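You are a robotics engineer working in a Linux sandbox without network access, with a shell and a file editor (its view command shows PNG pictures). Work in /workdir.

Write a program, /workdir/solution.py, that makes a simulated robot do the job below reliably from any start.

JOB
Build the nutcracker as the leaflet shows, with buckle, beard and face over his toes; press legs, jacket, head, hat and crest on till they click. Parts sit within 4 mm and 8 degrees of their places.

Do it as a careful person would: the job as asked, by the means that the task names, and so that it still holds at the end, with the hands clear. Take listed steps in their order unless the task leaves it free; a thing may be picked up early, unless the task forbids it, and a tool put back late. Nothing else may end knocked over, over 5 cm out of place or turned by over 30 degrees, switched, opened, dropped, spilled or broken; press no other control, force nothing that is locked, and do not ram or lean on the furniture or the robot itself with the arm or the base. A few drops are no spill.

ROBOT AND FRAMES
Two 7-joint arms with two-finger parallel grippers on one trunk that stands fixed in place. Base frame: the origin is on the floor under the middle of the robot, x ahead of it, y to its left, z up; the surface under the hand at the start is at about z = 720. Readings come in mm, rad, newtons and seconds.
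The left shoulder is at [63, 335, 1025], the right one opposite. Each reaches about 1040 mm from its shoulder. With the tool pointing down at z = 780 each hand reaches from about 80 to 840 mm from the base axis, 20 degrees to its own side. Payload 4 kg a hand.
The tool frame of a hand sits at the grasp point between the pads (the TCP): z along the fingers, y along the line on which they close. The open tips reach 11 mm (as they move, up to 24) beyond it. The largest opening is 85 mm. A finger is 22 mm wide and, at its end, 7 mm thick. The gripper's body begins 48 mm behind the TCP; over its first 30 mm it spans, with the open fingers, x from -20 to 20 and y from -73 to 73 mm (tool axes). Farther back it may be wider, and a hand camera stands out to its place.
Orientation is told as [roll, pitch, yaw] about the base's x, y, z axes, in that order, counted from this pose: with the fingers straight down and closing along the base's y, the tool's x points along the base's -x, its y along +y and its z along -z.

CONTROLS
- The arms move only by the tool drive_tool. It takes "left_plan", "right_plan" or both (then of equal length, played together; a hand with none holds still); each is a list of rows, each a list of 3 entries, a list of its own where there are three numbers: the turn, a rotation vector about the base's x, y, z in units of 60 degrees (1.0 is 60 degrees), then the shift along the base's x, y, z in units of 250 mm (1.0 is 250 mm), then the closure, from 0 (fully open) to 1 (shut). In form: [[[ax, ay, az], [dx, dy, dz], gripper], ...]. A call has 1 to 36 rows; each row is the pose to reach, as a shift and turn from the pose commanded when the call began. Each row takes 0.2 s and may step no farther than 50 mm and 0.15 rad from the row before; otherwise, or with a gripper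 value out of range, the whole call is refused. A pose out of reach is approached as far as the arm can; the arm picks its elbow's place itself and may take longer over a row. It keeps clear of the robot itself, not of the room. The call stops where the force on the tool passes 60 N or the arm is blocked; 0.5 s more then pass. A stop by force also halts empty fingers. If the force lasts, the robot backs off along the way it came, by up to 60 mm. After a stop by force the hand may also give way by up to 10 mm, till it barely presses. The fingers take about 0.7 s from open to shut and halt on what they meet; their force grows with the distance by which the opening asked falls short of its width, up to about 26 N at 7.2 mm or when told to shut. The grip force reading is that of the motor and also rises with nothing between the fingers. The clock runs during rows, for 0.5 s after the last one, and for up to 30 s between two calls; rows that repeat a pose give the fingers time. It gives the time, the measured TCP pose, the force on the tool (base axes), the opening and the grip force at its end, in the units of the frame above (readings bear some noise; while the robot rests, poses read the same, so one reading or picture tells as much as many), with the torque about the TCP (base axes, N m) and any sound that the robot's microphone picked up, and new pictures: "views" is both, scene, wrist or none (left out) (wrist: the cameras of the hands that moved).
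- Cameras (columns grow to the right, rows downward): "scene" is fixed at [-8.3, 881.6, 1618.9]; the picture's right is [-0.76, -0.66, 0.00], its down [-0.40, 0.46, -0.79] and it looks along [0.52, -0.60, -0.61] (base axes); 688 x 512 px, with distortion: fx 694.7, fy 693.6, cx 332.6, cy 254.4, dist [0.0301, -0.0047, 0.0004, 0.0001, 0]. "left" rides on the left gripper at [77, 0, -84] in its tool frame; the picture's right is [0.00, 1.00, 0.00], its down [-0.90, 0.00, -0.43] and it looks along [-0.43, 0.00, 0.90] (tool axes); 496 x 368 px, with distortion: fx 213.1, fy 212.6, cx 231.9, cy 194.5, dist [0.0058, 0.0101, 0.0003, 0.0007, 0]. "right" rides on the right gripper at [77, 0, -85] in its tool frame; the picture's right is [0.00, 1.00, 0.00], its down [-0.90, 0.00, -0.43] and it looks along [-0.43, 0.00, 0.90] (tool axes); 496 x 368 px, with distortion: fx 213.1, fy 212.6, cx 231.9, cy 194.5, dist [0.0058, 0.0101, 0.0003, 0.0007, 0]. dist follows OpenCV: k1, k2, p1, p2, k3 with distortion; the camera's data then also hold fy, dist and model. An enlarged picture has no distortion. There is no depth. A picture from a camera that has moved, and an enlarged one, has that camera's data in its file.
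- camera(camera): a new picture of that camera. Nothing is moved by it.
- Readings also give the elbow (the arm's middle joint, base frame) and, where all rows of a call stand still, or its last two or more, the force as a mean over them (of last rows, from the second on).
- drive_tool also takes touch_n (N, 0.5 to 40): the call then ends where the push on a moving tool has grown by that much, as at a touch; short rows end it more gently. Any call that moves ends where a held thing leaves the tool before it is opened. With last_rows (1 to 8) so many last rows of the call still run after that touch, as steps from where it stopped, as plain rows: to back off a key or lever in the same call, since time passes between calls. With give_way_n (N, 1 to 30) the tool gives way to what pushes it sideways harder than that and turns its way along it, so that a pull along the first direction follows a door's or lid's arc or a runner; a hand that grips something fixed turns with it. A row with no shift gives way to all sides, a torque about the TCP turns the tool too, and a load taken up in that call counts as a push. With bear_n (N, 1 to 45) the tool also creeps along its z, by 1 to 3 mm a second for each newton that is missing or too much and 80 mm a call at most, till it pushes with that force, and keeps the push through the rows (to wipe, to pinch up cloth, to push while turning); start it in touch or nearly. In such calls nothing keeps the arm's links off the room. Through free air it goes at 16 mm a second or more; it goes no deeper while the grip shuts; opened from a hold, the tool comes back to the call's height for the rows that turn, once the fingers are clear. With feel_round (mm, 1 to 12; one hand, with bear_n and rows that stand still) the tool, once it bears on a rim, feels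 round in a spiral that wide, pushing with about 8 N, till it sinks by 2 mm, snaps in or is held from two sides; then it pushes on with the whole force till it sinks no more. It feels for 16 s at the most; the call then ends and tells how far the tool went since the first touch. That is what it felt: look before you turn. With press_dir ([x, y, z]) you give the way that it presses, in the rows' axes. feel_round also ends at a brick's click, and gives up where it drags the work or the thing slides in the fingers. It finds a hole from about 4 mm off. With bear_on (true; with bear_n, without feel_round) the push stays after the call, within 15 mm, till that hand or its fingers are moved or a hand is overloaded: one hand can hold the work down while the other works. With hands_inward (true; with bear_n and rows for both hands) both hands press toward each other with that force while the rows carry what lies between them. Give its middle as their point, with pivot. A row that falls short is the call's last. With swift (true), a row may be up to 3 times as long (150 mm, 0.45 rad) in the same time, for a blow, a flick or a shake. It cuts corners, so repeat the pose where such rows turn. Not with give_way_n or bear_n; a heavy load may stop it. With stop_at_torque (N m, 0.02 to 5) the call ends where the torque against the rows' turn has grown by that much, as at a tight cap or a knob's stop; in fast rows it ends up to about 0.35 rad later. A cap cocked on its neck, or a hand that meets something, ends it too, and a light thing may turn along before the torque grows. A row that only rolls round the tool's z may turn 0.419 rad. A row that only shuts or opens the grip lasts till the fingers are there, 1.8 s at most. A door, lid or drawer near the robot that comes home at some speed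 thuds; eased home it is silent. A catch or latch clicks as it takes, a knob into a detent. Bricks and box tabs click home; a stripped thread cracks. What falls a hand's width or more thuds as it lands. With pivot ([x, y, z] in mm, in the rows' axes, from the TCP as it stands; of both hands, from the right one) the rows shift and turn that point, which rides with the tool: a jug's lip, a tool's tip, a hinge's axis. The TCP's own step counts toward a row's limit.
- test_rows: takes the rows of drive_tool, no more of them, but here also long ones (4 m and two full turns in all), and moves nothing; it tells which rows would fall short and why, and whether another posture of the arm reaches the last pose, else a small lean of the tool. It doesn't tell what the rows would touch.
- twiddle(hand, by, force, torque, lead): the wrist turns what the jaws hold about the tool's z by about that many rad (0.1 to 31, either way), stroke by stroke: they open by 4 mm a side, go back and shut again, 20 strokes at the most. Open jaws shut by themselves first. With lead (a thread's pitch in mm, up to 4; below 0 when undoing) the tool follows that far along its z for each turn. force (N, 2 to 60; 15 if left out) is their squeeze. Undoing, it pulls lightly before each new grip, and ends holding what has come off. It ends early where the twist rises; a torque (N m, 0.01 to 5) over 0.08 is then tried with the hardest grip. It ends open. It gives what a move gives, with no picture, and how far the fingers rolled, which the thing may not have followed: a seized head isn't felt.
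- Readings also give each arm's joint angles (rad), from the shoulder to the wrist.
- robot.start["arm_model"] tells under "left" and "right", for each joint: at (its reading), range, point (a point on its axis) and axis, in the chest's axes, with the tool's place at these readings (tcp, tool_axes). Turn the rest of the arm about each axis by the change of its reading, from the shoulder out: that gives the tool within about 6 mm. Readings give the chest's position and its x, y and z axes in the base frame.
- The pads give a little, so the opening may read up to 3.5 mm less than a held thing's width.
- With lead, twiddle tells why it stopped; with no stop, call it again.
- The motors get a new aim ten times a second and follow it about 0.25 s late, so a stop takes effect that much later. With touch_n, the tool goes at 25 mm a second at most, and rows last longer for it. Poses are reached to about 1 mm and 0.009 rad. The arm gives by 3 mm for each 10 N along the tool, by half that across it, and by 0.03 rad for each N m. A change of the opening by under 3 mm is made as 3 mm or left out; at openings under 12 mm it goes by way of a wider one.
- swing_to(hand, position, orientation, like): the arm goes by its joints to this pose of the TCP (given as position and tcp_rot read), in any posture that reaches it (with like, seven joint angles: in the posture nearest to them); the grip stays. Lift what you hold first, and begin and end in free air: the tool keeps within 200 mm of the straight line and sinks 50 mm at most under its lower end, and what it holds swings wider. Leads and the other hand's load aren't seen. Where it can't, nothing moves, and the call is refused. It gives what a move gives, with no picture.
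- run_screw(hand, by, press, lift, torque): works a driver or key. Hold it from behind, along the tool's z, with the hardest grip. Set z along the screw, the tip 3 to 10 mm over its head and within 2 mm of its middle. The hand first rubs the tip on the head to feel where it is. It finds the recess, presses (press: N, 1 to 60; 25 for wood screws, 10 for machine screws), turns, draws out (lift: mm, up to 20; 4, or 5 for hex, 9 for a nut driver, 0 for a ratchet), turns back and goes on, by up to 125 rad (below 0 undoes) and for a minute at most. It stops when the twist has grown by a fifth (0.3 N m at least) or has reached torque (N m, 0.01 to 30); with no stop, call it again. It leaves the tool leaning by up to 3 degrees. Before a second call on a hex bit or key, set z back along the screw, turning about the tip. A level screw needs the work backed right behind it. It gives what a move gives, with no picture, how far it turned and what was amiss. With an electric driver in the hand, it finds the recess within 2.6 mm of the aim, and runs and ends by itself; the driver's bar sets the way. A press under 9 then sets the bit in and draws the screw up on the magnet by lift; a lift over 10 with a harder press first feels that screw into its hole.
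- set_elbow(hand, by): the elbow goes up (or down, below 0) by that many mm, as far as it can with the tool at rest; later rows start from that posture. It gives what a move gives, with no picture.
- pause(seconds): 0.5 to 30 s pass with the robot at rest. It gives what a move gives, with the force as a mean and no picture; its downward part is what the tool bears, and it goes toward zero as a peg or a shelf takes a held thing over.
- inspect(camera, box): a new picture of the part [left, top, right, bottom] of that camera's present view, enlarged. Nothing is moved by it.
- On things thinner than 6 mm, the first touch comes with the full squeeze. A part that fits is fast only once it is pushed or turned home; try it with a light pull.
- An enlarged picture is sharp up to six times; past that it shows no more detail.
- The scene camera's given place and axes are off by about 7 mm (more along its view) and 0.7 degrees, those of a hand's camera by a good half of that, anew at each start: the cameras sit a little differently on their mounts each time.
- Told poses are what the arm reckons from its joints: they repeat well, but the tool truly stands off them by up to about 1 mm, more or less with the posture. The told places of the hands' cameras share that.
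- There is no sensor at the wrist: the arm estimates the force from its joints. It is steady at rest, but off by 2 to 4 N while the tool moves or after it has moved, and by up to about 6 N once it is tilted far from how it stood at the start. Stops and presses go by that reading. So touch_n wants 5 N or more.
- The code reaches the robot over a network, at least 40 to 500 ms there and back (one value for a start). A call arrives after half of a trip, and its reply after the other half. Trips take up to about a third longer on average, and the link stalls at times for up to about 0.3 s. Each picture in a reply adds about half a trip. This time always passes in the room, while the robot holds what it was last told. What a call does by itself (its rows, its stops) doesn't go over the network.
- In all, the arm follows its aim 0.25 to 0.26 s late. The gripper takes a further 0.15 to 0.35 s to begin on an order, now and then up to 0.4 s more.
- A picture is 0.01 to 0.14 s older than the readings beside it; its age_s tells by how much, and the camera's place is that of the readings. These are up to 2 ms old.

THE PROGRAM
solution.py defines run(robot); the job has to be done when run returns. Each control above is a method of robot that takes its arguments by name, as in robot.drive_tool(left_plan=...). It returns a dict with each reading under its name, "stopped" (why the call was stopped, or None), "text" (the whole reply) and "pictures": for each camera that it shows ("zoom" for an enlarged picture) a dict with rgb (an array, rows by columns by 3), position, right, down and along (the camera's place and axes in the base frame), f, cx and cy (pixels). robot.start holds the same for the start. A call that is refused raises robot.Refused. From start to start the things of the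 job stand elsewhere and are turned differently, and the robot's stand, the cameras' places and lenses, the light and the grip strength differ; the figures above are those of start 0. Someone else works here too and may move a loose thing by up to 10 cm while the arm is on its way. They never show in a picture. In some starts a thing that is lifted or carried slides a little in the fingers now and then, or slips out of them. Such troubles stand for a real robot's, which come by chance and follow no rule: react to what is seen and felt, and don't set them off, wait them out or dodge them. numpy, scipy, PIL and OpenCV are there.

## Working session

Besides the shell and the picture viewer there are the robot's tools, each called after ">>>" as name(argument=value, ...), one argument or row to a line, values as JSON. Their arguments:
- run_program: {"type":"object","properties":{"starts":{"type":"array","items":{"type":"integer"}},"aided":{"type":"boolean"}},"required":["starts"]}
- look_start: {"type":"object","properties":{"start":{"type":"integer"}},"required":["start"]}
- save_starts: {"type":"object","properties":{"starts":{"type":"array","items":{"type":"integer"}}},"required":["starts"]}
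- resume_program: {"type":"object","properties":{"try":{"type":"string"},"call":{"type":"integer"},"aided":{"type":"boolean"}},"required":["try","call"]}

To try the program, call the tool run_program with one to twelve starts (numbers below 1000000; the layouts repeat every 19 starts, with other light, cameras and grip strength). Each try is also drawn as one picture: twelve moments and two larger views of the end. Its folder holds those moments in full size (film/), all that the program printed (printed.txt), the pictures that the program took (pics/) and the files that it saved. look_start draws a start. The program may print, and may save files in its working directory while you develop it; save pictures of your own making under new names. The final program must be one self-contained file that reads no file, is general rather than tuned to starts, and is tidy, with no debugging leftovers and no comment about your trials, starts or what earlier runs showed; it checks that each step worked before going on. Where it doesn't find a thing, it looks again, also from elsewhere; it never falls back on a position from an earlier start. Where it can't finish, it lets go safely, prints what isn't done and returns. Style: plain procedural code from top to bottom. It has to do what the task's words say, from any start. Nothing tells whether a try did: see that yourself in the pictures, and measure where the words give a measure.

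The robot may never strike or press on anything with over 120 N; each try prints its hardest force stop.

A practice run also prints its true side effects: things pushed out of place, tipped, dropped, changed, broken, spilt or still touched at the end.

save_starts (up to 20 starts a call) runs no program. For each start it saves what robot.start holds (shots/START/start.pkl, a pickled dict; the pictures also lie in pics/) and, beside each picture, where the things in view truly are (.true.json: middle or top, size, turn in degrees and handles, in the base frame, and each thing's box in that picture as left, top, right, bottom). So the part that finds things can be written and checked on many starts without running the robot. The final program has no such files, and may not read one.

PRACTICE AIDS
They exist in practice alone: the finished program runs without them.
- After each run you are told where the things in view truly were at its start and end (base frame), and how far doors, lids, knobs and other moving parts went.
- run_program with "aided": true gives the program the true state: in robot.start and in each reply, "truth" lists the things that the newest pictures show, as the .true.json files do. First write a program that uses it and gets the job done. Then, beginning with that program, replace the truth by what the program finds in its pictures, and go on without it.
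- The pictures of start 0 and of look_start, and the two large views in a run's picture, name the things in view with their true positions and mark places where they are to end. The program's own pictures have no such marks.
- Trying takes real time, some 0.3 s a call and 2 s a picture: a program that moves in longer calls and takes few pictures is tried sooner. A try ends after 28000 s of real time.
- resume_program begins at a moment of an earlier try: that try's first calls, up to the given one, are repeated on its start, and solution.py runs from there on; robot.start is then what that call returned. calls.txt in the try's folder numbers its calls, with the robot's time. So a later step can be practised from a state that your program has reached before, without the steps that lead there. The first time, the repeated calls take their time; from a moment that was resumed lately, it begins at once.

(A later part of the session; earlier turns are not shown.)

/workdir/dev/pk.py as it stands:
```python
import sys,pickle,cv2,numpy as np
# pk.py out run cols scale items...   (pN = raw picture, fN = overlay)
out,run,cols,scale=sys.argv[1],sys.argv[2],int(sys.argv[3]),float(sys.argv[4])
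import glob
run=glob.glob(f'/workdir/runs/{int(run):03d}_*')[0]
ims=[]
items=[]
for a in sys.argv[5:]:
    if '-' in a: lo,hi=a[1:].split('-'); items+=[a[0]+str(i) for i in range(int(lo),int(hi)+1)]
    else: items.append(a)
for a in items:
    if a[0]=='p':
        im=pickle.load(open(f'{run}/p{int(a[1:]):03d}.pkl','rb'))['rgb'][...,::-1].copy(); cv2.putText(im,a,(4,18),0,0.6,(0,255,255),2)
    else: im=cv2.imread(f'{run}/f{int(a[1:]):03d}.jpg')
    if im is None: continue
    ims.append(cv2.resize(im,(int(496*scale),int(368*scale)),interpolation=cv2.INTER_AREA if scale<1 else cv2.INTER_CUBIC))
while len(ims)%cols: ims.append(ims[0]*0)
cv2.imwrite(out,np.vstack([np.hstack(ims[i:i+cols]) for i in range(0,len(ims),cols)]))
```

```bash
cd /workdir && for s in 4 10; do echo == $s; grep 'locate\|solve_eye 5\|False\|search' runs/012_start$s/log.txt | cut -c1-170; done
```

```text
== 4
[9 t10 c1]  = locate f1 p3 leaflet+ q0.46 e0.34 c0.74 n72 [826.1 309.9 719.3][ 0.2 -0.2 96. ] ERR unseen
[10 t10 c2]  = locate f2 p4 leaflet+ q0.91 e0.92 c0.89 n72 [775.8  52.  718.5][  0.6  -0.3 -86.9] ERR unseen
[11 t10 c3]  = locate f3 p5 board+ q0.30 e0.23 c0.44 n72 [800.8 393.4 716.7][-0.1 -0.1 61.7] ERR [117.6 -18.7  -3.5] yaw 147 tilt 0/0
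[12 t10 c4]  = locate f4 p6 board+ q0.26 e0.18 c0.44 n72 [ 546.4 -612.2  723.8][ -1.2   0.  -89.8] ERR [ -135.5 -1024.2     3.6] yaw -5 tilt 1/0
[13 t10 c5]  = locate f5 p7 board+ q0.33 e0.24 c0.54 n72 [551.3 101.2 721.5][ -0.    0.  103.8] ERR [-131.7 -310.8    1.3] yaw -171 tilt 0/0
[14 t10 c6]  = locate f6 p8 board+ q0.25 e0.16 c0.49 n72 [ 464.1 -420.8  724.3][ -0.5  -0.8 -16.4] ERR [-219.5 -832.1    4. ] yaw 69 tilt 1/0
[15 t10 c7]  = locate f7 p9 board+ q0.28 e0.16 c0.62 n72 [546.2 788.3 718.1][  0.2  -0.  100. ] ERR [-136.6  376.3   -2.2] yaw -175 tilt 0/0
[16 t10 c8]  = locate f8 p10 board+ q0.29 e0.19 c0.55 n72 [548.7 -24.  720.4][  0.2   0.4 104.5] ERR [-134.2 -435.6    0.1] yaw -171 tilt 0/0
[16 t10 c8] < find False
[16 t10 c8] > search_for board
[20 t24 c9]   = locate f9 p12 board+ q0.31 e0.22 c0.50 n72 [811.2 440.3 720.5][  1.3  -0.1 110.6] ERR unseen
[21 t24 c10]   = locate f10 p13 board+ q0.32 e0.21 c0.57 n72 [ 510.1 -373.6  719.4][   0.2   -0.1 -155.6] ERR unseen
[22 t24 c11]   = locate f11 p14 board+ q0.31 e0.22 c0.52 n72 [ 507.4 -192.6  718.8][-0.4 -0.7 60.4] ERR unseen
[23 t24 c12]   = locate f12 p15 board+ q0.30 e0.24 c0.42 n72 [484.1  58.7 720.5][ -0.6  -0.4 115.9] ERR unseen
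[23 t24 c12]  < find False
[29 t36 c13]   = locate f13 p17 board+ q0.81 e0.86 c0.74 n72 [694.8 412.6 719.7][  0.7   0.8 -86.2] ERR [11.2 -0.2 -0.5] yaw -1 tilt 1/0
[30 t36 c14]   = locate f14 p18 board+ q0.29 e0.17 c0.61 n72 [ 505.1 -557.6  718.3][   0.3    0.6 -149.4] ERR [-178.5 -969.6   -1.9] yaw -64 tilt 1/0
[37 t45 c15]  = locate f15 p21 plinth+ q0.86 e0.78 c0.98 n72 [684.6 129.2 716.8][-0.5  0.4 82.2] ERR [ 5.5  2.4 -2.7] yaw 0 tilt 1/0
[42 t53 c16]  = locate f16 p22 plinth q0.83 e0.79 c0.88 n3 [682.7 126.9 720.3][-0.4  0.3 81.3] ERR [ 3.6 -0.   0.8] yaw -1 tilt 1/0
[46 t59 c16]  = locate f17 p23 plinth q0.88 e0.89 c0.86 n3 [677.1 126.5 717.6][ 0.2 -0.7 81.7] ERR [-1.9 -0.7 -1.9] yaw -0 tilt 1/0
[49 t63 c17]  = locate f18 p24 plinth q0.84 e0.81 c0.89 n3 [679.9 125.9 719.4][-0.2  0.6 82.6] ERR [ 0.8 -0.9 -0.1] yaw 1 tilt 1/0
[53 t68 c17]  = locate f19 p25 plinth q0.88 e0.82 c0.97 n3 [679.6 126.4 720.4][-0.3  0.1 82.4] ERR [ 0.5 -0.5  0.9] yaw 0 tilt 0/0
[57 t74 c17]  = locate f20 p26 plinth q0.80 e0.78 c0.84 n3 [679.7 126.  721. ][-0.5  0.3 82.1] ERR [ 0.6 -0.9  1.5] yaw 0 tilt 1/0
[57 t74 c17]  = solve_eye 5 res 0.12 eye [ 1.1  1.9 -0.1] [-0.3, 0.06, -0.85] plinth [679.6 126.1 720.3][-0.5  0.4 82.1]
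[62 t81 c18]  = locate f21 p27 plinth q0.88 e0.81 c0.99 n3 [681.8 128.3 717. ][-0.1  0.  82.2] ERR [ 2.8  1.3 -2.5] yaw 0 tilt 0/0
[66 t87 c18]  = locate f22 p28 plinth q0.80 e0.87 c0.71 n3 [680.3 123.7 717.6][-0.7  0.  82.3] ERR [ 1.1 -3.3 -1.9] yaw 0 tilt 1/0
[74 t87 c19]  = travel False left
[82 t87 c20]  = travel False left
[90 t87 c20]  = travel False left
[93 t99 c20]  = locate f23 p29 plinth q0.82 e0.78 c0.89 n3 [680.9 125.8 719.9][-0.4  0.1 82.5] ERR [ 1.7 -1.1  0.4] yaw 0 tilt 0/0
[96 t103 c21]  = locate f24 p30 plinth q0.88 e0.81 c0.98 n3 [680.3 126.4 719.7][ 0.2 -0.2 82.3] ERR [ 1.4 -0.6  0.2] yaw 0 tilt 0/0
[99 t106 c21]  = locate f25 p31 plinth q0.89 e0.85 c0.96 n3 [680.  126.1 719.3][ 0.1 -0.1 82.2] ERR [ 1.1 -0.9 -0.2] yaw 0 tilt 0/0
[99 t106 c21]  = solve_eye 5 res 0.16 eye [ 2.4  2.4 -2.4] [0.18, 0.05, 0.28] plinth [680.6 125.9 719.4][-0.5  0.4 82. ]
[106 t114 c23]  = locate f26 p34 leaflet+ q0.45 e0.34 c0.68 n72 [599.  279.8 721.1][ -0.5   0.6 -79.3] ERR unseen
[107 t114 c23]  = locate f27 p35 leaflet+ q0.65 e0.53 c0.89 n72 [961.8  -3.4 721.3][-0.6 -0.5 93.9] ERR unseen
[108 t114 c24]  = locate f28 p36 leaflet+ q0.56 e0.42 c0.87 n72 [ 965.3 -151.8  726.4][-0.9 -0.6 90.4] ERR unseen
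[109 t114 c24]  = locate f29 p37 leaflet+ q0.50 e0.34 c0.88 n72 [ 983.2 -318.1  722.7][-0.2  0.1 97.9] ERR unseen
[110 t114 c25]  = locate f30 p38 leaflet+ q0.95 e0.96 c0.93 n72 [766.1  54.5 725.4][ -0.    0.2 -86.2] ERR unseen
[111 t114 c26]  = locate f31 p39 board+ q0.29 e0.22 c0.45 n72 [800.4 388.9 719.9][ 0.1 -0.2 62.9] ERR [117.5 -23.3  -0.3] yaw 148 tilt 0/0
[112 t114 c28]  = locate f32 p40 board+ q0.29 e0.21 c0.47 n72 [ 525.6 -601.5  718. ][   0.3   -0.  -105.6] ERR [ -157.6 -1013.4    -2.3] yaw -21 tilt 0/0
[113 t114 c28]  = locate f33 p41 board+ q0.27 e0.16 c0.64 n72 [534.9 781.  719.5][ -0.1  -0.1 116.6] ERR [-148.1  368.9   -0.7] yaw -158 tilt 0/0
[114 t114 c29]  = locate f34 p42 board+ q0.31 e0.20 c0.59 n72 [ 530.9 -152.4  719.1][ -1.3  -0.5 -80.7] ERR [-151.  -563.8   -1.2] yaw 4 tilt 1/0
[115 t114 c30]  = locate f35 p43 board+ q0.31 e0.23 c0.48 n72 [ 524.1 -350.9  718. ][ -0.    0.2 120.5] ERR [-159.  -762.7   -2.2] yaw -155 tilt 0/0
[116 t114 c31]  = locate f36 p44 board+ q0.33 e0.24 c0.52 n72 [525.2 -14.8 714.3][  0.4   0.9 124.3] ERR [-157.9 -425.9   -6. ] yaw -151 tilt 1/0
[116 t114 c31] < find False
[116 t114 c31] > search_for board
[120 t130 c33]   = locate f37 p46 board+ q0.30 e0.23 c0.44 n72 [731.  451.5 717.8][ 0.6 -0.2 -0.3] ERR [47.7 38.9 -2.5] yaw 85 tilt 1/0
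[121 t130 c33]   = locate f38 p47 board+ q0.27 e0.15 c0.63 n72 [536.7 783.7 718.8][  0.   -0.  114.4] ERR [-146.3  371.7   -1.5] yaw -161 tilt 0/0
[122 t130 c34]   = locate f39 p48 board+ q0.33 e0.23 c0.59 n72 [ 537.4 -151.4  720. ][ -0.6  -0.  -71.1] ERR [-145.1 -563.2   -0.3] yaw 14 tilt 1/0
[122 t130 c34]  < find False
[126 t136 c36]   = locate f40 p50 board+ q0.41 e0.33 c0.59 n72 [671.8 412.4 730.4][  -0.4    1.5 -100.5] ERR [-11.1  -1.1  10.2] yaw -15 tilt 2/0
[127 t136 c36]   = locate f41 p51 board+ q0.34 e0.21 c0.68 n72 [543.  -84.  718.8][   0.     0.2 -105.4] ERR [-140.1 -496.2   -1.5] yaw -20 tilt 0/0
[128 t136 c37]   = locate f42 p52 board+ q0.33 e0.23 c0.56 n72 [741.5   3.8 720.3][-0.2  0.8 92.6] ERR [  58.3 -407.5    0. ] yaw 178 tilt 1/0
[128 t136 c37]  < find False
[132 t144 c39]   = locate f43 p54 board+ q0.30 e0.23 c0.48 n72 [812.1 437.2 722.3][  1.2   0.1 110.9] ERR unseen
[133 t144 c40]   = locate f44 p55 board+ q0.27 e0.16 c0.55 n72 [ 498.6 -215.9  719.3][-0.9  0.  68.6] ERR unseen
[134 t144 c41]   = locate f45 p56 board+ q0.31 e0.23 c0.49 n72 [507.6  54.1 726.5][ -0.3   0.5 165. ] ERR unseen
[134 t144 c41]  < find False
[138 t151 c42]   = locate f46 p58 board+ q0.27 e0.19 c0.45 n72 [806.  451.  720.2][  1.1   0.1 120.6] ERR [123.8  39.5  -0. ] yaw -154 tilt 1/0
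[139 t151 c43]   = locate f47 p59 board+ q0.24 e0.13 c0.63 n72 [ 532.1 -290.7  719.1][   0.    -0.1 -122.8] ERR [-150.9 -702.6   -1.2] yaw -38 tilt 0/0
[140 t151 c44]   = locate f48 p60 board+ q0.29 e0.16 c0.71 n72 [538.9 675.7 720.7][ -0.   -0.1 121.9] ERR [-144.   263.5    0.4] yaw -153 tilt 0/0
[141 t151 c45]   = locate f49 p61 board+ q0.29 e0.20 c0.49 n72 [534.3 295.7 717.9][-0.2 -0.7 43.7] ERR [-149.4 -116.6   -2.4] yaw 129 tilt 1/0
[141 t151 c45]  < find False
[147 t162 c47]   = locate f50 p63 board+ q0.83 e0.97 c0.65 n72 [682.2 414.2 719.3][  0.4   2.4 -84.8] ERR [-1.  -0.1 -1. ] yaw 0 tilt 2/0
[148 t162 c47]   = locate f51 p64 board+ q0.29 e0.17 c0.64 n72 [ 520.8 -578.8  719.4][   0.3    0.1 -117.6] ERR [-162.5 -990.7   -0.9] yaw -33 tilt 0/0
[155 t171 c48]  = locate f52 p67 hat+ q0.83 e0.83 c0.84 n37 [ 689. -170.  720.][ 0.  -0.   0.1] ERR [ 0.  -1.   0.5] yaw 0 tilt 0/0
[156 t171 c49]  = locate f53 p68 hat+ q0.92 e0.91 c0.93 n37 [ 692.6 -170.   719.5][-0.3 -0.2  0.8] ERR [ 3.5 -0.8  0. ] yaw -0 tilt 0/0
[157 t171 c50]  = locate f54 p69 jacket+ q0.81 e0.76 c0.89 n420 [ 553.1 -132.8  746.9]zyz[  10.4   86.4 -175.6] ERR [-0.2 -2.8  1.9] yaw -1 tilt 86/86
[158 t171 c51]  = locate f55 p70 jacket+ q0.61 e0.51 c0.81 n420 [ 556.9 -134.1  748.7]zyz[ 10.9  87.6 164.4] ERR [ 3.6 -3.6  4.7] yaw -133 tilt 88/86
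[159 t171 c52]  = locate f56 p71 jacket+ q0.30 e0.22 c0.49 n420 [675.9   9.6 717.8][ -0.3   0.6 -74.5] ERR [ 89.  138.6   9.3] yaw 43 tilt 1/86
[160 t171 c54]  = locate f57 p72 jacket+ q0.27 e0.20 c0.43 n420 [672.8 -33.6 718.5][   0.1   -0.1 -168.3] ERR [81.9 89.6 10. ] yaw -50 tilt 0/86
[161 t171 c54]  = locate f58 p73 skirt+ q0.94 e0.96 c0.91 n117 [681.9 -11.4 720.3][ -0.2  -0.2 103.4] ERR [-0.2 -1.5 -0.2] yaw -2 tilt 0/0
[162 t171 c55]  = locate f59 p74 head+ q0.55 e0.41 c0.85 n324 [ 476.  -605.6  749.9]zyz[  -1.9   98.3 -125.9] ERR [-315.6 -333.3    1.7] yaw -89 tilt 98/0
[163 t171 c56]  = locate f60 p75 head+ q0.54 e0.42 c0.78 n324 [ 476.1 -441.3  757.1]zyz[   1.1   98.5 -119.6] ERR [-315.5 -167.8    8.8] yaw -87 tilt 98/0
[164 t171 c57]  = locate f61 p76 head+ q0.59 e0.52 c0.72 n324 [ 476.5 -669.4  749.8]zyz[  -0.5   98.2 -166.1] ERR [-315.2 -395.7    0.5] yaw -63 tilt 98/0
[165 t171 c58]  = locate f62 p77 head+ q0.55 e0.48 c0.69 n324 [472.8  54.3 749.6]zyz[  6.7  99.1 -63.5] ERR [-318.8  328.5    1.2] yaw -91 tilt 99/0
[166 t171 c58]  = locate f63 p78 head+ q0.38 e0.27 c0.64 n324 [523.8 -50.1 749.9]zyz[-177.1   98.3 -141.1] ERR [-320.4  219.1    1.3] yaw 100 tilt 98/0
[167 t171 c59]  = locate f64 p79 head+ q0.60 e0.58 c0.64 n324 [473.5 720.  750. ]zyz[  4.2  99.3 -48.6] ERR [-318.1  992.6    1.2] yaw -97 tilt 99/0
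[167 t171 c59] < find False
[167 t171 c59] > search_for head
[171 t190 c60]   = locate f65 p81 head+ q0.33 e0.19 c0.72 n324 [ 513.3 -165.1  754.8]zyz[-24.3 106.9  91.9] ERR [-282.1   96.7   -0.7] yaw 62 tilt 107/0
[172 t190 c61]   = locate f66 p82 head+ q0.27 e0.14 c0.69 n324 [495.4 -31.2 749.8]zyz[ 80.9  98.2 -84.7] ERR [-318.3  266.9    1.9] yaw -13 tilt 98/0
[173 t190 c62]   = locate f67 p83 head+ q0.31 e0.17 c0.74 n324 [ 494.2 -310.8  749.8]zyz[ 75.1  98.4 -86.9] ERR [-316.9  -13.2    1.8] yaw -18 tilt 98/0
[174 t190 c62]   = locate f68 p84 head+ q0.40 e0.34 c0.50 n324 [ 460.8 -356.2  752.1]zyz[   4.3   98.4 -107.8] ERR [-330.9  -81.6    4.1] yaw -86 tilt 98/0
[175 t190 c63]   = locate f69 p85 head+ q0.36 e0.24 c0.70 n324 [522.5 355.7 749.2]zyz[-177.9   97.8 -148.1] ERR [-321.8  625.     0.6] yaw 101 tilt 98/0
[175 t190 c63]  < find False
[181 t203 c64]   = locate f70 p87 head+ q0.35 e0.20 c0.81 n324 [ 524.4 -340.3  748.4]zyz[-179.7   97.5  -62.5] ERR [-320.1  -67.5    0.7] yaw 83 tilt 97/0
[182 t203 c65]   = locate f71 p88 head+ q0.32 e0.16 c0.85 n324 [ 522.8 -211.1  748.2]zyz[178.6  97.5 -65.5] ERR [-321.7   62.4    0.5] yaw 82 tilt 98/0
[183 t203 c66]   = locate f72 p89 head+ q0.33 e0.18 c0.82 n324 [494.3 242.2 749.8]zyz[-88.9  98.5 -97.2] ERR [-322.9  487.7    1.8] yaw 179 tilt 99/0
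[184 t203 c67]   = locate f73 p90 head+ q0.54 e0.40 c0.85 n324 [ 459.2 -522.2  757.5]zyz[   0.3   98.6 -143.6] ERR [-332.5 -248.5    8.7] yaw -81 tilt 99/0
[185 t203 c67]   = locate f74 p91 head+ q0.31 e0.19 c0.66 n324 [ 494.5 -473.6  749.1]zyz[ 85.7  98.8 -82.1] ERR [-321.2 -175.2    1. ] yaw -9 tilt 99/0
[185 t203 c67]  < find False
[189 t212 c69]   = locate f75 p93 head+ q0.65 e0.59 c0.76 n324 [473.2 719.7 750.1]zyz[  4.9  99.6 -52.3] ERR [-318.4  992.8    1.3] yaw -95 tilt 100/0
[190 t212 c69]   = locate f76 p94 head+ q0.48 e0.46 c0.51 n324 [476.4  59.1 749.8]zyz[  -1.7   98.4 -146.6] ERR [-315.2  332.     1. ] yaw -82 tilt 98/0
[191 t212 c70]   = locate f77 p95 head+ q0.48 e0.44 c0.55 n324 [ 476.4 -122.1  759.2]zyz[  -3.1  100.1 -131. ] ERR [-315.2  149.8   10. ] yaw -87 tilt 100/0
[192 t212 c71]   = locate f78 p96 head+ q0.45 e0.45 c0.46 n324 [476.5 -60.1 751. ]zyz[  -3.8   98.1 -127.2] ERR [-315.   211.3    2.8] yaw -91 tilt 98/0
[193 t212 c72]   = locate f79 p97 head+ q0.51 e0.47 c0.58 n324 [476.9 -42.9 749.8]zyz[  -1.9   98.1 -121.9] ERR [-314.7  229.3    1.7] yaw -90 tilt 98/0
[200 t223 c73]  = locate f80 p100 crest+ q0.55 e0.37 c1.00 n37 [650.5 515.2 728.1]zyz[-13.6  87.6 -18.9] ERR [-214.7  712.8   -0.3] yaw 0 tilt 88/88
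[201 t223 c73]  = locate f81 p101 crest+ q0.90 e0.91 c0.88 n37 [ 866.5 -202.1  727.6]zyz[ 5.  88.  -4.4] ERR [ 1.5  0.1 -0.9] yaw 0 tilt 88/88
== 10
[11 t14 c1]  = locate f1 p3 leaflet+ q0.47 e0.32 c0.83 n72 [769.7 501.4 722.9][ -0.1   0.2 165.5] ERR unseen
[12 t14 c2]  = locate f2 p4 leaflet+ q0.67 e0.60 c0.79 n72 [963.7 -31.5 723.6][-1.   1.1 88.5] ERR unseen
[13 t14 c3]  = locate f3 p5 leaflet+ q0.77 e0.69 c0.93 n72 [973.9  74.1 718.4][-0.4 -0.1 89.6] ERR unseen
[14 t14 c3]  = locate f4 p6 leaflet+ q0.66 e0.59 c0.78 n72 [963.7 -55.6 723.5][-1.   0.  89.3] ERR unseen
[15 t14 c4]  = locate f5 p7 leaflet+ q0.47 e0.34 c0.77 n72 [ 968.1 -258.   716.7][ -0.1  -0.2 116. ] ERR unseen
[16 t14 c4]  = locate f6 p8 leaflet+ q0.67 e0.53 c0.95 n72 [973.3 221.3 721.2][-0.2  0.1 89.6] ERR unseen
[17 t14 c6]  = locate f7 p9 board+ q0.81 e0.84 c0.78 n72 [689.2 438.7 721.6][ -0.1   0.  -92.1] ERR [ 3.2 -4.3  1.4] yaw -0 tilt 0/0
[18 t14 c6]  = locate f8 p10 plinth+ q0.85 e0.77 c0.98 n72 [650.7  87.3 721.5][-0.7  0.5 67.5] ERR [ 4.5 -5.5  2. ] yaw -0 tilt 1/0
[19 t14 c7]  = locate f9 p11 plinth+ q0.73 e0.61 c0.96 n72 [645.5  84.2 721.6][ 0.9  0.1 68. ] ERR [-0.3 -8.8  2.1] yaw 0 tilt 1/0
[24 t29 c7]  = locate f10 p12 plinth q0.77 e0.71 c0.86 n3 [644.4  92.5 714. ][-0.4 -0.5 67.4] ERR [-1.8 -0.6 -5.5] yaw -1 tilt 1/0
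[28 t34 c8]  = locate f11 p13 plinth q0.86 e0.85 c0.87 n3 [648.7  95.3 721.2][-0.4 -0.8 67.7] ERR [2.5 2.1 1.7] yaw -0 tilt 1/0
[31 t38 c8]  = locate f12 p14 plinth q0.81 e0.76 c0.89 n3 [647.2  91.2 718.5][-0.5  1.1 67.9] ERR [ 1.2 -1.4 -1. ] yaw -0 tilt 1/0
[35 t43 c9]  = locate f13 p15 plinth q0.83 e0.75 c0.97 n3 [646.   91.9 720.5][-0.2  0.2 68. ] ERR [-0. -1.  1.] yaw -0 tilt 0/0
[39 t48 c9]  = locate f14 p16 plinth q0.80 e0.76 c0.87 n3 [646.5  91.6 720.9][-1.   0.1 67.9] ERR [ 0.2 -1.2  1.4] yaw -0 tilt 1/0
[39 t48 c9]  = solve_eye 5 res 0.17 eye [-3.4 -0.9 -6.4] [-0.01, 0.56, -0.51] plinth [646.3  91.7 720.4][-0.7  0.5 67.9]
[44 t55 c10]  = locate f15 p17 plinth q0.87 e0.86 c0.90 n3 [650.   88.2 720. ][ 0.1  0.5 67.7] ERR [ 4.1 -4.7  0.5] yaw -0 tilt 1/0
[47 t59 c11]  = locate f16 p18 plinth q0.84 e0.82 c0.89 n3 [648.9  98.5 719. ][-0.4  0.  67.6] ERR [ 2.8  5.6 -0.5] yaw -0 tilt 0/0
[51 t64 c11]  = locate f17 p19 plinth q0.82 e0.72 c0.98 n3 [646.9  91.8 719.6][-0.4  0.1 67.7] ERR [ 0.8 -1.1  0.1] yaw -0 tilt 0/0
[54 t68 c11]  = locate f18 p20 plinth q0.88 e0.82 c0.97 n3 [646.7  92.1 719.9][ 0.8 -0.1 68.8] ERR [ 1.  -1.1  0.4] yaw 1 tilt 1/0
[58 t74 c12]  = locate f19 p21 plinth q0.83 e0.75 c0.97 n3 [646.4  92.9 720.1][ 0.4  0.5 68.3] ERR [ 0.6 -0.1  0.6] yaw 0 tilt 1/0
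[58 t74 c12]  = solve_eye 5 res 0.22 eye [-5.7  2.9  2.4] [0.03, 0.58, -0.61] plinth [647.   91.8 718.8][-0.7  0.5 68.4]
[65 t80 c14]  = locate f20 p24 leaflet+ q0.68 e0.55 c0.93 n72 [972.6 168.9 718.7][-0.1  0.1 90.4] ERR unseen
[66 t80 c14]  = locate f21 p25 leaflet+ q0.72 e0.65 c0.85 n72 [962.5 -13.  725.5][-1.3  0.6 89.8] ERR unseen
[67 t80 c15]  = locate f22 p26 leaflet+ q0.66 e0.58 c0.79 n72 [962.9 -52.6 724.7][-1.3  0.2 90. ] ERR unseen
[68 t80 c16]  = locate f23 p27 leaflet+ q0.46 e0.33 c0.75 n72 [ 968.6 -256.   717.1][  0.   -0.2 116.4] ERR unseen
[69 t80 c16]  = locate f24 p28 leaflet+ q0.36 e0.24 c0.63 n72 [631.  267.8 716.2][  0.4  -0.6 -57.1] ERR unseen
[70 t80 c17]  = locate f25 p29 leaflet+ q0.44 e0.33 c0.68 n72 [633.5 152.4 716.1][  -0.2    1.1 -114.2] ERR unseen
[71 t80 c18]  = locate f26 p30 board+ q0.81 e0.84 c0.77 n72 [685.8 440.3 717.9][ -0.1  -0.6 -91.6] ERR [-0.1 -2.1 -2.3] yaw 0 tilt 1/0
[72 t80 c19]  = locate f27 p31 hat+ q0.87 e0.87 c0.87 n37 [679.9 -77.9 718.7][-0.  -0.  -0.2] ERR [-1.2 -2.8 -0.8] yaw -0 tilt 0/0
[73 t80 c20]  = locate f28 p32 jacket+ q0.32 e0.20 c0.62 n420 [ 575.3 -114.3  718. ][-0.7  0.2 -8.7] ERR [-297.8  133.1    9.4] yaw 117 tilt 1/86
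[74 t80 c21]  = locate f29 p33 jacket+ q0.86 e0.81 c0.93 n420 [ 833.6 -241.3  745.6]zyz[   3.6   86.3 -175.8] ERR [-1.7 -1.9  0.8] yaw -2 tilt 86/86
[75 t80 c21]  = locate f30 p34 skirt+ q0.97 e0.97 c0.97 n117 [ 576.5 -135.5  724.6][-0.7  0.6 39.3] ERR [ 6.5 -5.1  4.1] yaw 0 tilt 1/0
[76 t80 c22]  = locate f31 p35 head+ q0.72 e0.80 c0.62 n324 [ 669.2 -250.8  722. ][ -0.3  -0.2 -44. ] ERR [-0.1 -2.1  2.5] yaw 0 tilt 0/0
[77 t80 c23]  = locate f32 p36 head+ q0.34 e0.20 c0.76 n324 [ 498.5 -568.3  719.7][-0.6 -0.2 66.4] ERR [-168.  -319.1    0.2] yaw 110 tilt 1/0
[78 t80 c24]  = locate f33 p37 head+ q0.33 e0.20 c0.74 n324 [497.3 -62.8 749.9]zyz[ -88.6   98.7 -134.4] ERR [-168.7  160.9    1.2] yaw -126 tilt 99/0
[79 t80 c24]  = locate f34 p38 head+ q0.54 e0.48 c0.64 n324 [ 478.7 -121.2  755.3]zyz[  -5.2   98.5 -145.5] ERR [-162.8  128.     6.5] yaw -39 tilt 98/0
[80 t80 c25]  = locate f35 p39 head+ q0.37 e0.30 c0.50 n324 [ 475.7 -356.9  755.5]zyz[  0.2  98.6 -97.1] ERR [-165.8 -106.5    7.4] yaw -45 tilt 99/0
[81 t80 c26]  = locate f36 p40 head+ q0.40 e0.32 c0.57 n324 [ 476.  -441.9  754.5]zyz[   1.6   98.5 -115. ] ERR [-165.5 -190.3    6.3] yaw -40 tilt 99/0
[82 t80 c26]  = locate f37 p41 crest+ q0.29 e0.28 c0.30 n37 [830.1 222.2 727.9]zyz[-102.1   85.6  -21.8] ERR [ 21.1 389.4  -0. ] yaw -0 tilt 86/88
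[83 t80 c26]  = locate f38 p42 crest+ q0.30 e0.28 c0.32 n37 [ 725.6 -607.2  728.7]zyz[176.1  88.8  -4.2] ERR [ -94.5 -425.2    0. ] yaw 0 tilt 89/88
[84 t80 c27]  = locate f39 p43 crest+ q0.27 e0.31 c0.21 n37 [ 522.7 -580.   728.4]zyz[179.4  87.8  -8.3] ERR [-297.5 -398.8   -0. ] yaw -0 tilt 88/88
[85 t80 c27]  = locate f40 p44 crest+ q0.30 e0.42 c0.18 n37 [529.7 -80.5 728.1]zyz[-179.8   87.9    3. ] ERR [-290.5  100.5   -0.4] yaw 0 tilt 88/88
[86 t80 c27]  = locate f41 p45 crest+ q0.23 e0.34 c0.12 n37 [657.4  91.3 753.2]zyz[-145.2   88.1   -8.5] ERR [-160.2  264.2   24.6] yaw 0 tilt 88/88
[87 t80 c27]  = locate f42 p46 crest+ q0.23 e0.20 c0.27 n37 [ 525.9 -718.   728.6]zyz[89.9 88.4 -2.8] ERR [-280.  -522.9    0. ] yaw -0 tilt 88/88
[87 t80 c27] < find False
[87 t80 c27] > search_for crest
[91 t105 c28]   = locate f43 p48 crest+ q0.30 e0.30 c0.31 n37 [827.8 236.  727.8]zyz[104.1  85.7  18.2] ERR [ 18.4 430.7  -0.1] yaw 0 tilt 86/88
[92 t105 c28]   = locate f44 p49 crest+ q0.30 e0.39 c0.20 n37 [519.7 337.  731.3]zyz[179.8  88.7   2.9] ERR [-300.5  518.     2.6] yaw 0 tilt 89/88
[93 t105 c28]   = locate f45 p50 crest+ q0.28 e0.31 c0.25 n37 [ 524.7 -182.5  730.6]zyz[-178.9   89.3   13.2] ERR [-295.5   -1.8    1.8] yaw -0 tilt 89/88
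[94 t105 c29]   = locate f46 p51 crest+ q0.29 e0.32 c0.24 n37 [ 524.7 -187.1  730.8]zyz[-178.6   89.3   13.9] ERR [-295.5   -6.4    2. ] yaw -0 tilt 89/88
[95 t105 c29]   = locate f47 p52 crest+ q0.28 e0.33 c0.21 n37 [ 503.5 -238.8  730.6]zyz[ -0.3  93.7 -59.9] ERR [-288.4  -57.9    0.7] yaw -0 tilt 94/88
[95 t105 c29]  < find False
[101 t114 c30]   = locate f48 p54 crest+ q0.37 e0.44 c0.29 n37 [ 522.  -329.3  728.7]zyz[-179.5   88.3   -2.5] ERR [-298.2 -148.4    0.1] yaw 0 tilt 88/88
[102 t114 c30]   = locate f49 p55 crest+ q0.37 e0.42 c0.31 n37 [519.5 199.7 727.7]zyz[-179.9   88.3   -0.6] ERR [-300.7  380.6   -0.9] yaw 0 tilt 88/88
[103 t114 c30]   = locate f50 p56 crest+ q0.38 e0.49 c0.25 n37 [ 521.6 -243.7  728.7]zyz[-179.6   88.4    2.9] ERR [-298.6  -62.8    0.1] yaw 0 tilt 88/88
[104 t114 c30]   = locate f51 p57 crest+ q0.43 e0.54 c0.30 n37 [ 801.4 -670.8  728.2]zyz[-153.6   88.2   -8.7] ERR [ -17.2 -496.1   -0.3] yaw -0 tilt 88/88
[105 t114 c30]   = locate f52 p58 crest+ q0.27 e0.27 c0.26 n37 [519.6 162.6 727.1]zyz[-179.7   87.3  -12.7] ERR [-300.5  343.5   -1.2] yaw -0 tilt 87/88
[105 t114 c30]  < find False
[109 t120 c31]   = locate f53 p60 crest+ q0.30 e0.29 c0.30 n37 [830.  222.4 728.7]zyz[-102.6   87.7  -32.7] ERR [ 20.9 389.6   0.2] yaw -0 tilt 88/88
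[110 t120 c31]   = locate f54 p61 crest+ q0.26 e0.46 c0.12 n37 [640.3  76.6 752.2]zyz[13.1 87.9 11.7] ERR [-152.   260.8   23.7] yaw -0 tilt 88/88
[111 t120 c32]   = locate f55 p62 crest+ q0.00 e0.00 c0.00 n37 [461.7  16.1 728.6]zyz[-20.   88.5  -0. ] ERR [-331.   192.3   -0. ] yaw 0 tilt 88/88
[112 t120 c32]   = locate f56 p63 crest+ q0.25 e0.30 c0.20 n37 [ 520.1 -105.   728.3]zyz[179.2  88.1 -10.1] ERR [-300.    76.2   -0.2] yaw -0 tilt 88/88
[113 t120 c32]   = locate f57 p64 crest+ q0.27 e0.32 c0.21 n37 [526.4 -97.1 727.7]zyz[-179.1   85.3  -20.5] ERR [-293.7   83.7   -0.1] yaw 0 tilt 85/88
[113 t120 c32]  < find False
[117 t125 c33]   = locate f58 p66 crest+ q0.27 e0.32 c0.21 n37 [ 522.7 -579.9  728.4]zyz[179.2  87.8 -13.1] ERR [-297.4 -398.7   -0.1] yaw -0 tilt 88/88
[118 t125 c33]   = locate f59 p67 crest+ q0.00 e0.00 c0.00 n37 [ 461.4 -487.8  728.7]zyz[20.  88.5 -1.3] ERR [-331.3 -302.     0. ] yaw 0 tilt 88/88
[119 t125 c33]   = locate f60 p68 crest+ q0.26 e0.27 c0.24 n37 [ 516.5 -694.1  728.7]zyz[178.9  88.  -12.4] ERR [-303.6 -512.8    0.2] yaw -0 tilt 88/88
[120 t125 c33]   = locate f61 p69 crest+ q0.34 e0.34 c0.34 n37 [ 773.7 -707.3  728.6]zyz[-150.    89.4   12.2] ERR [ -44.5 -533.3   -0.2] yaw 0 tilt 89/88
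[121 t125 c33]   = locate f62 p70 crest+ q0.28 e0.28 c0.27 n37 [ 564.8 -685.9  728.6]zyz[-174.5   88.5    0.8] ERR [-255.2 -506.2   -0. ] yaw 0 tilt 88/88
[121 t125 c33]  < find False
[125 t131 c34]   = locate f63 p72 crest+ q0.24 e0.19 c0.34 n37 [812.2 226.3 719.5][-0.   0.1 -1.7] ERR [  6.2 407.3   4.7] yaw 0 tilt 0/88
[126 t131 c34]   = locate f64 p73 crest+ q0.25 e0.39 c0.12 n37 [660.7  91.9 751.2]zyz[-137.1   89.3  -25.1] ERR [-155.7  263.3   22.4] yaw 0 tilt 89/88
[127 t131 c34]   = locate f65 p74 crest+ q0.30 e0.27 c0.34 n37 [ 496.4 -322.1  728.7]zyz[91.5 88.5 -0.1] ERR [-310.  -126.9    0. ] yaw -0 tilt 88/88
[128 t131 c35]   = locate f66 p75 crest+ q0.00 e0.00 c0.00 n37 [ 470.8 -279.1  728.6]zyz[90.  88.5  0. ] ERR [-335.2  -83.9   -0. ] yaw 0 tilt 88/88
[129 t131 c35]   = locate f67 p76 crest+ q0.25 e0.26 c0.25 n37 [512.4 687.4 728.9]zyz[-86.6  88.4   1.1] ERR [-292.8  854.3    0.3] yaw -0 tilt 88/88
[129 t131 c35]  < find False
[133 t136 c35]   = locate f68 p78 crest+ q0.48 e0.81 c0.23 n37 [1013.4    8.7  729. ]zyz[137.2  88.5   1.8] ERR [197.1 199.3   0.4] yaw -0 tilt 89/88
[134 t136 c35]   = locate f69 p79 crest+ q0.39 e0.35 c0.44 n37 [ 492.8 -598.2  728.8]zyz[90.4 88.5  1.9] ERR [-313.3 -403.1    0.2] yaw 0 tilt 88/88
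[135 t136 c36]   = locate f70 p80 crest+ q0.29 e0.37 c0.19 n37 [648.1  94.6 752.6]zyz[-99.1  88.2   3.7] ERR [-160.1  261.6   24. ] yaw -0 tilt 88/88
[136 t136 c36]   = locate f71 p81 crest+ q0.37 e0.35 c0.41 n37 [ 492.6 -530.2  728.8]zyz[90.  88.5 -5. ] ERR [-313.4 -335.1    0.2] yaw -0 tilt 88/88
[137 t136 c36]   = locate f72 p82 crest+ q0.04 e0.01 c0.44 n37 [ 463.6 -681.9  728.7]zyz[59.9 88.5 -0. ] ERR [-335.3 -488.7    0.1] yaw 0 tilt 88/88
[137 t136 c36]  < find False
[141 t141 c37]   = locate f73 p84 crest+ q0.00 e0.00 c0.00 n37 [512.7 799.7 728.6]zyz[-90.   88.5   0. ] ERR [-293.3  966.6   -0. ] yaw 0 tilt 88/88
[142 t141 c37]   = locate f74 p85 crest+ q0.00 e0.00 c0.00 n37 [512.7 782.2 728.6]zyz[-90.   88.5   0. ] ERR [-293.3  949.    -0. ] yaw 0 tilt 88/88
[143 t141 c37]   = locate f75 p86 crest+ q0.25 e0.30 c0.18 n37 [517.3 273.  728.5]zyz[90.5 88.5  7.8] ERR [-288.9  468.1   -0.2] yaw -0 tilt 88/88
[144 t141 c37]   = locate f76 p87 crest+ q0.00 e0.00 c0.00 n37 [499.6  61.7 728.6]zyz[-30.   88.5  -0. ] ERR [-294.2  235.7   -0. ] yaw -0 tilt 88/88
[145 t141 c37]   = locate f77 p88 crest+ q0.26 e0.36 c0.16 n37 [660.5  96.6 753. ]zyz[-122.6   88.8    7.8] ERR [-153.1  265.7   24.3] yaw -0 tilt 89/88
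[145 t141 c37]  < find False
[149 t146 c38]   = locate f78 p90 crest+ q0.00 e0.00 c0.00 n37 [ 492.7 -117.   728.6]zyz[30.  88.5 -0. ] ERR [-301.    71.1   -0. ] yaw 0 tilt 88/88
[150 t146 c38]   = locate f79 p91 crest+ q0.00 e0.00 c0.00 n37 [ 460.3 -605.   728.6]zyz[20.  88.5  0. ] ERR [-332.4 -419.1   -0. ] yaw 0 tilt 88/88
[151 t146 c38]   = locate f80 p92 crest+ q0.23 e0.16 c0.38 n37 [ 783.7 -717.9  728.7]zyz[ 89.8  88.5 -14.4] ERR [ -22.3 -522.8    0.1] yaw -0 tilt 89/88
[152 t146 c38]   = locate f81 p93 crest+ q0.25 e0.21 c0.32 n37 [ 628.9 -621.7  729.3]zyz[-168.7   89.9   14.9] ERR [-191.  -443.5    0.3] yaw -0 tilt 90/88
[153 t146 c38]   = locate f82 p94 crest+ q0.30 e0.29 c0.33 n37 [503.7  34.  728.1]zyz[-56.1  87.1  13.2] ERR [-294.4  203.3   -0.1] yaw -0 tilt 87/88
[153 t146 c38]  < find False
```

```bash
cd /workdir && sed -i 's|run=glob.glob(f./workdir/runs/{int(run):03d}_\*.)\[0\]|run=glob.glob("/workdir/runs/%03d_start%s"%(int(run.split("_")[0]),run.split("_")[1] if "_" in run else "*"))[0]|' dev/pk.py && python3 dev/pk.py /tmp/a.png 12_4 2 1.5 p65 p66 && python3 dev/pk.py /tmp/b.png 12_10 2 1.5 p22 p23 && python3 -c "
import cv2,numpy as np
cv2.imwrite('/tmp/a.png',np.vstack([cv2.imread('/tmp/a.png'),cv2.imread('/tmp/b.png')]))"
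```

```text
(no output)
```

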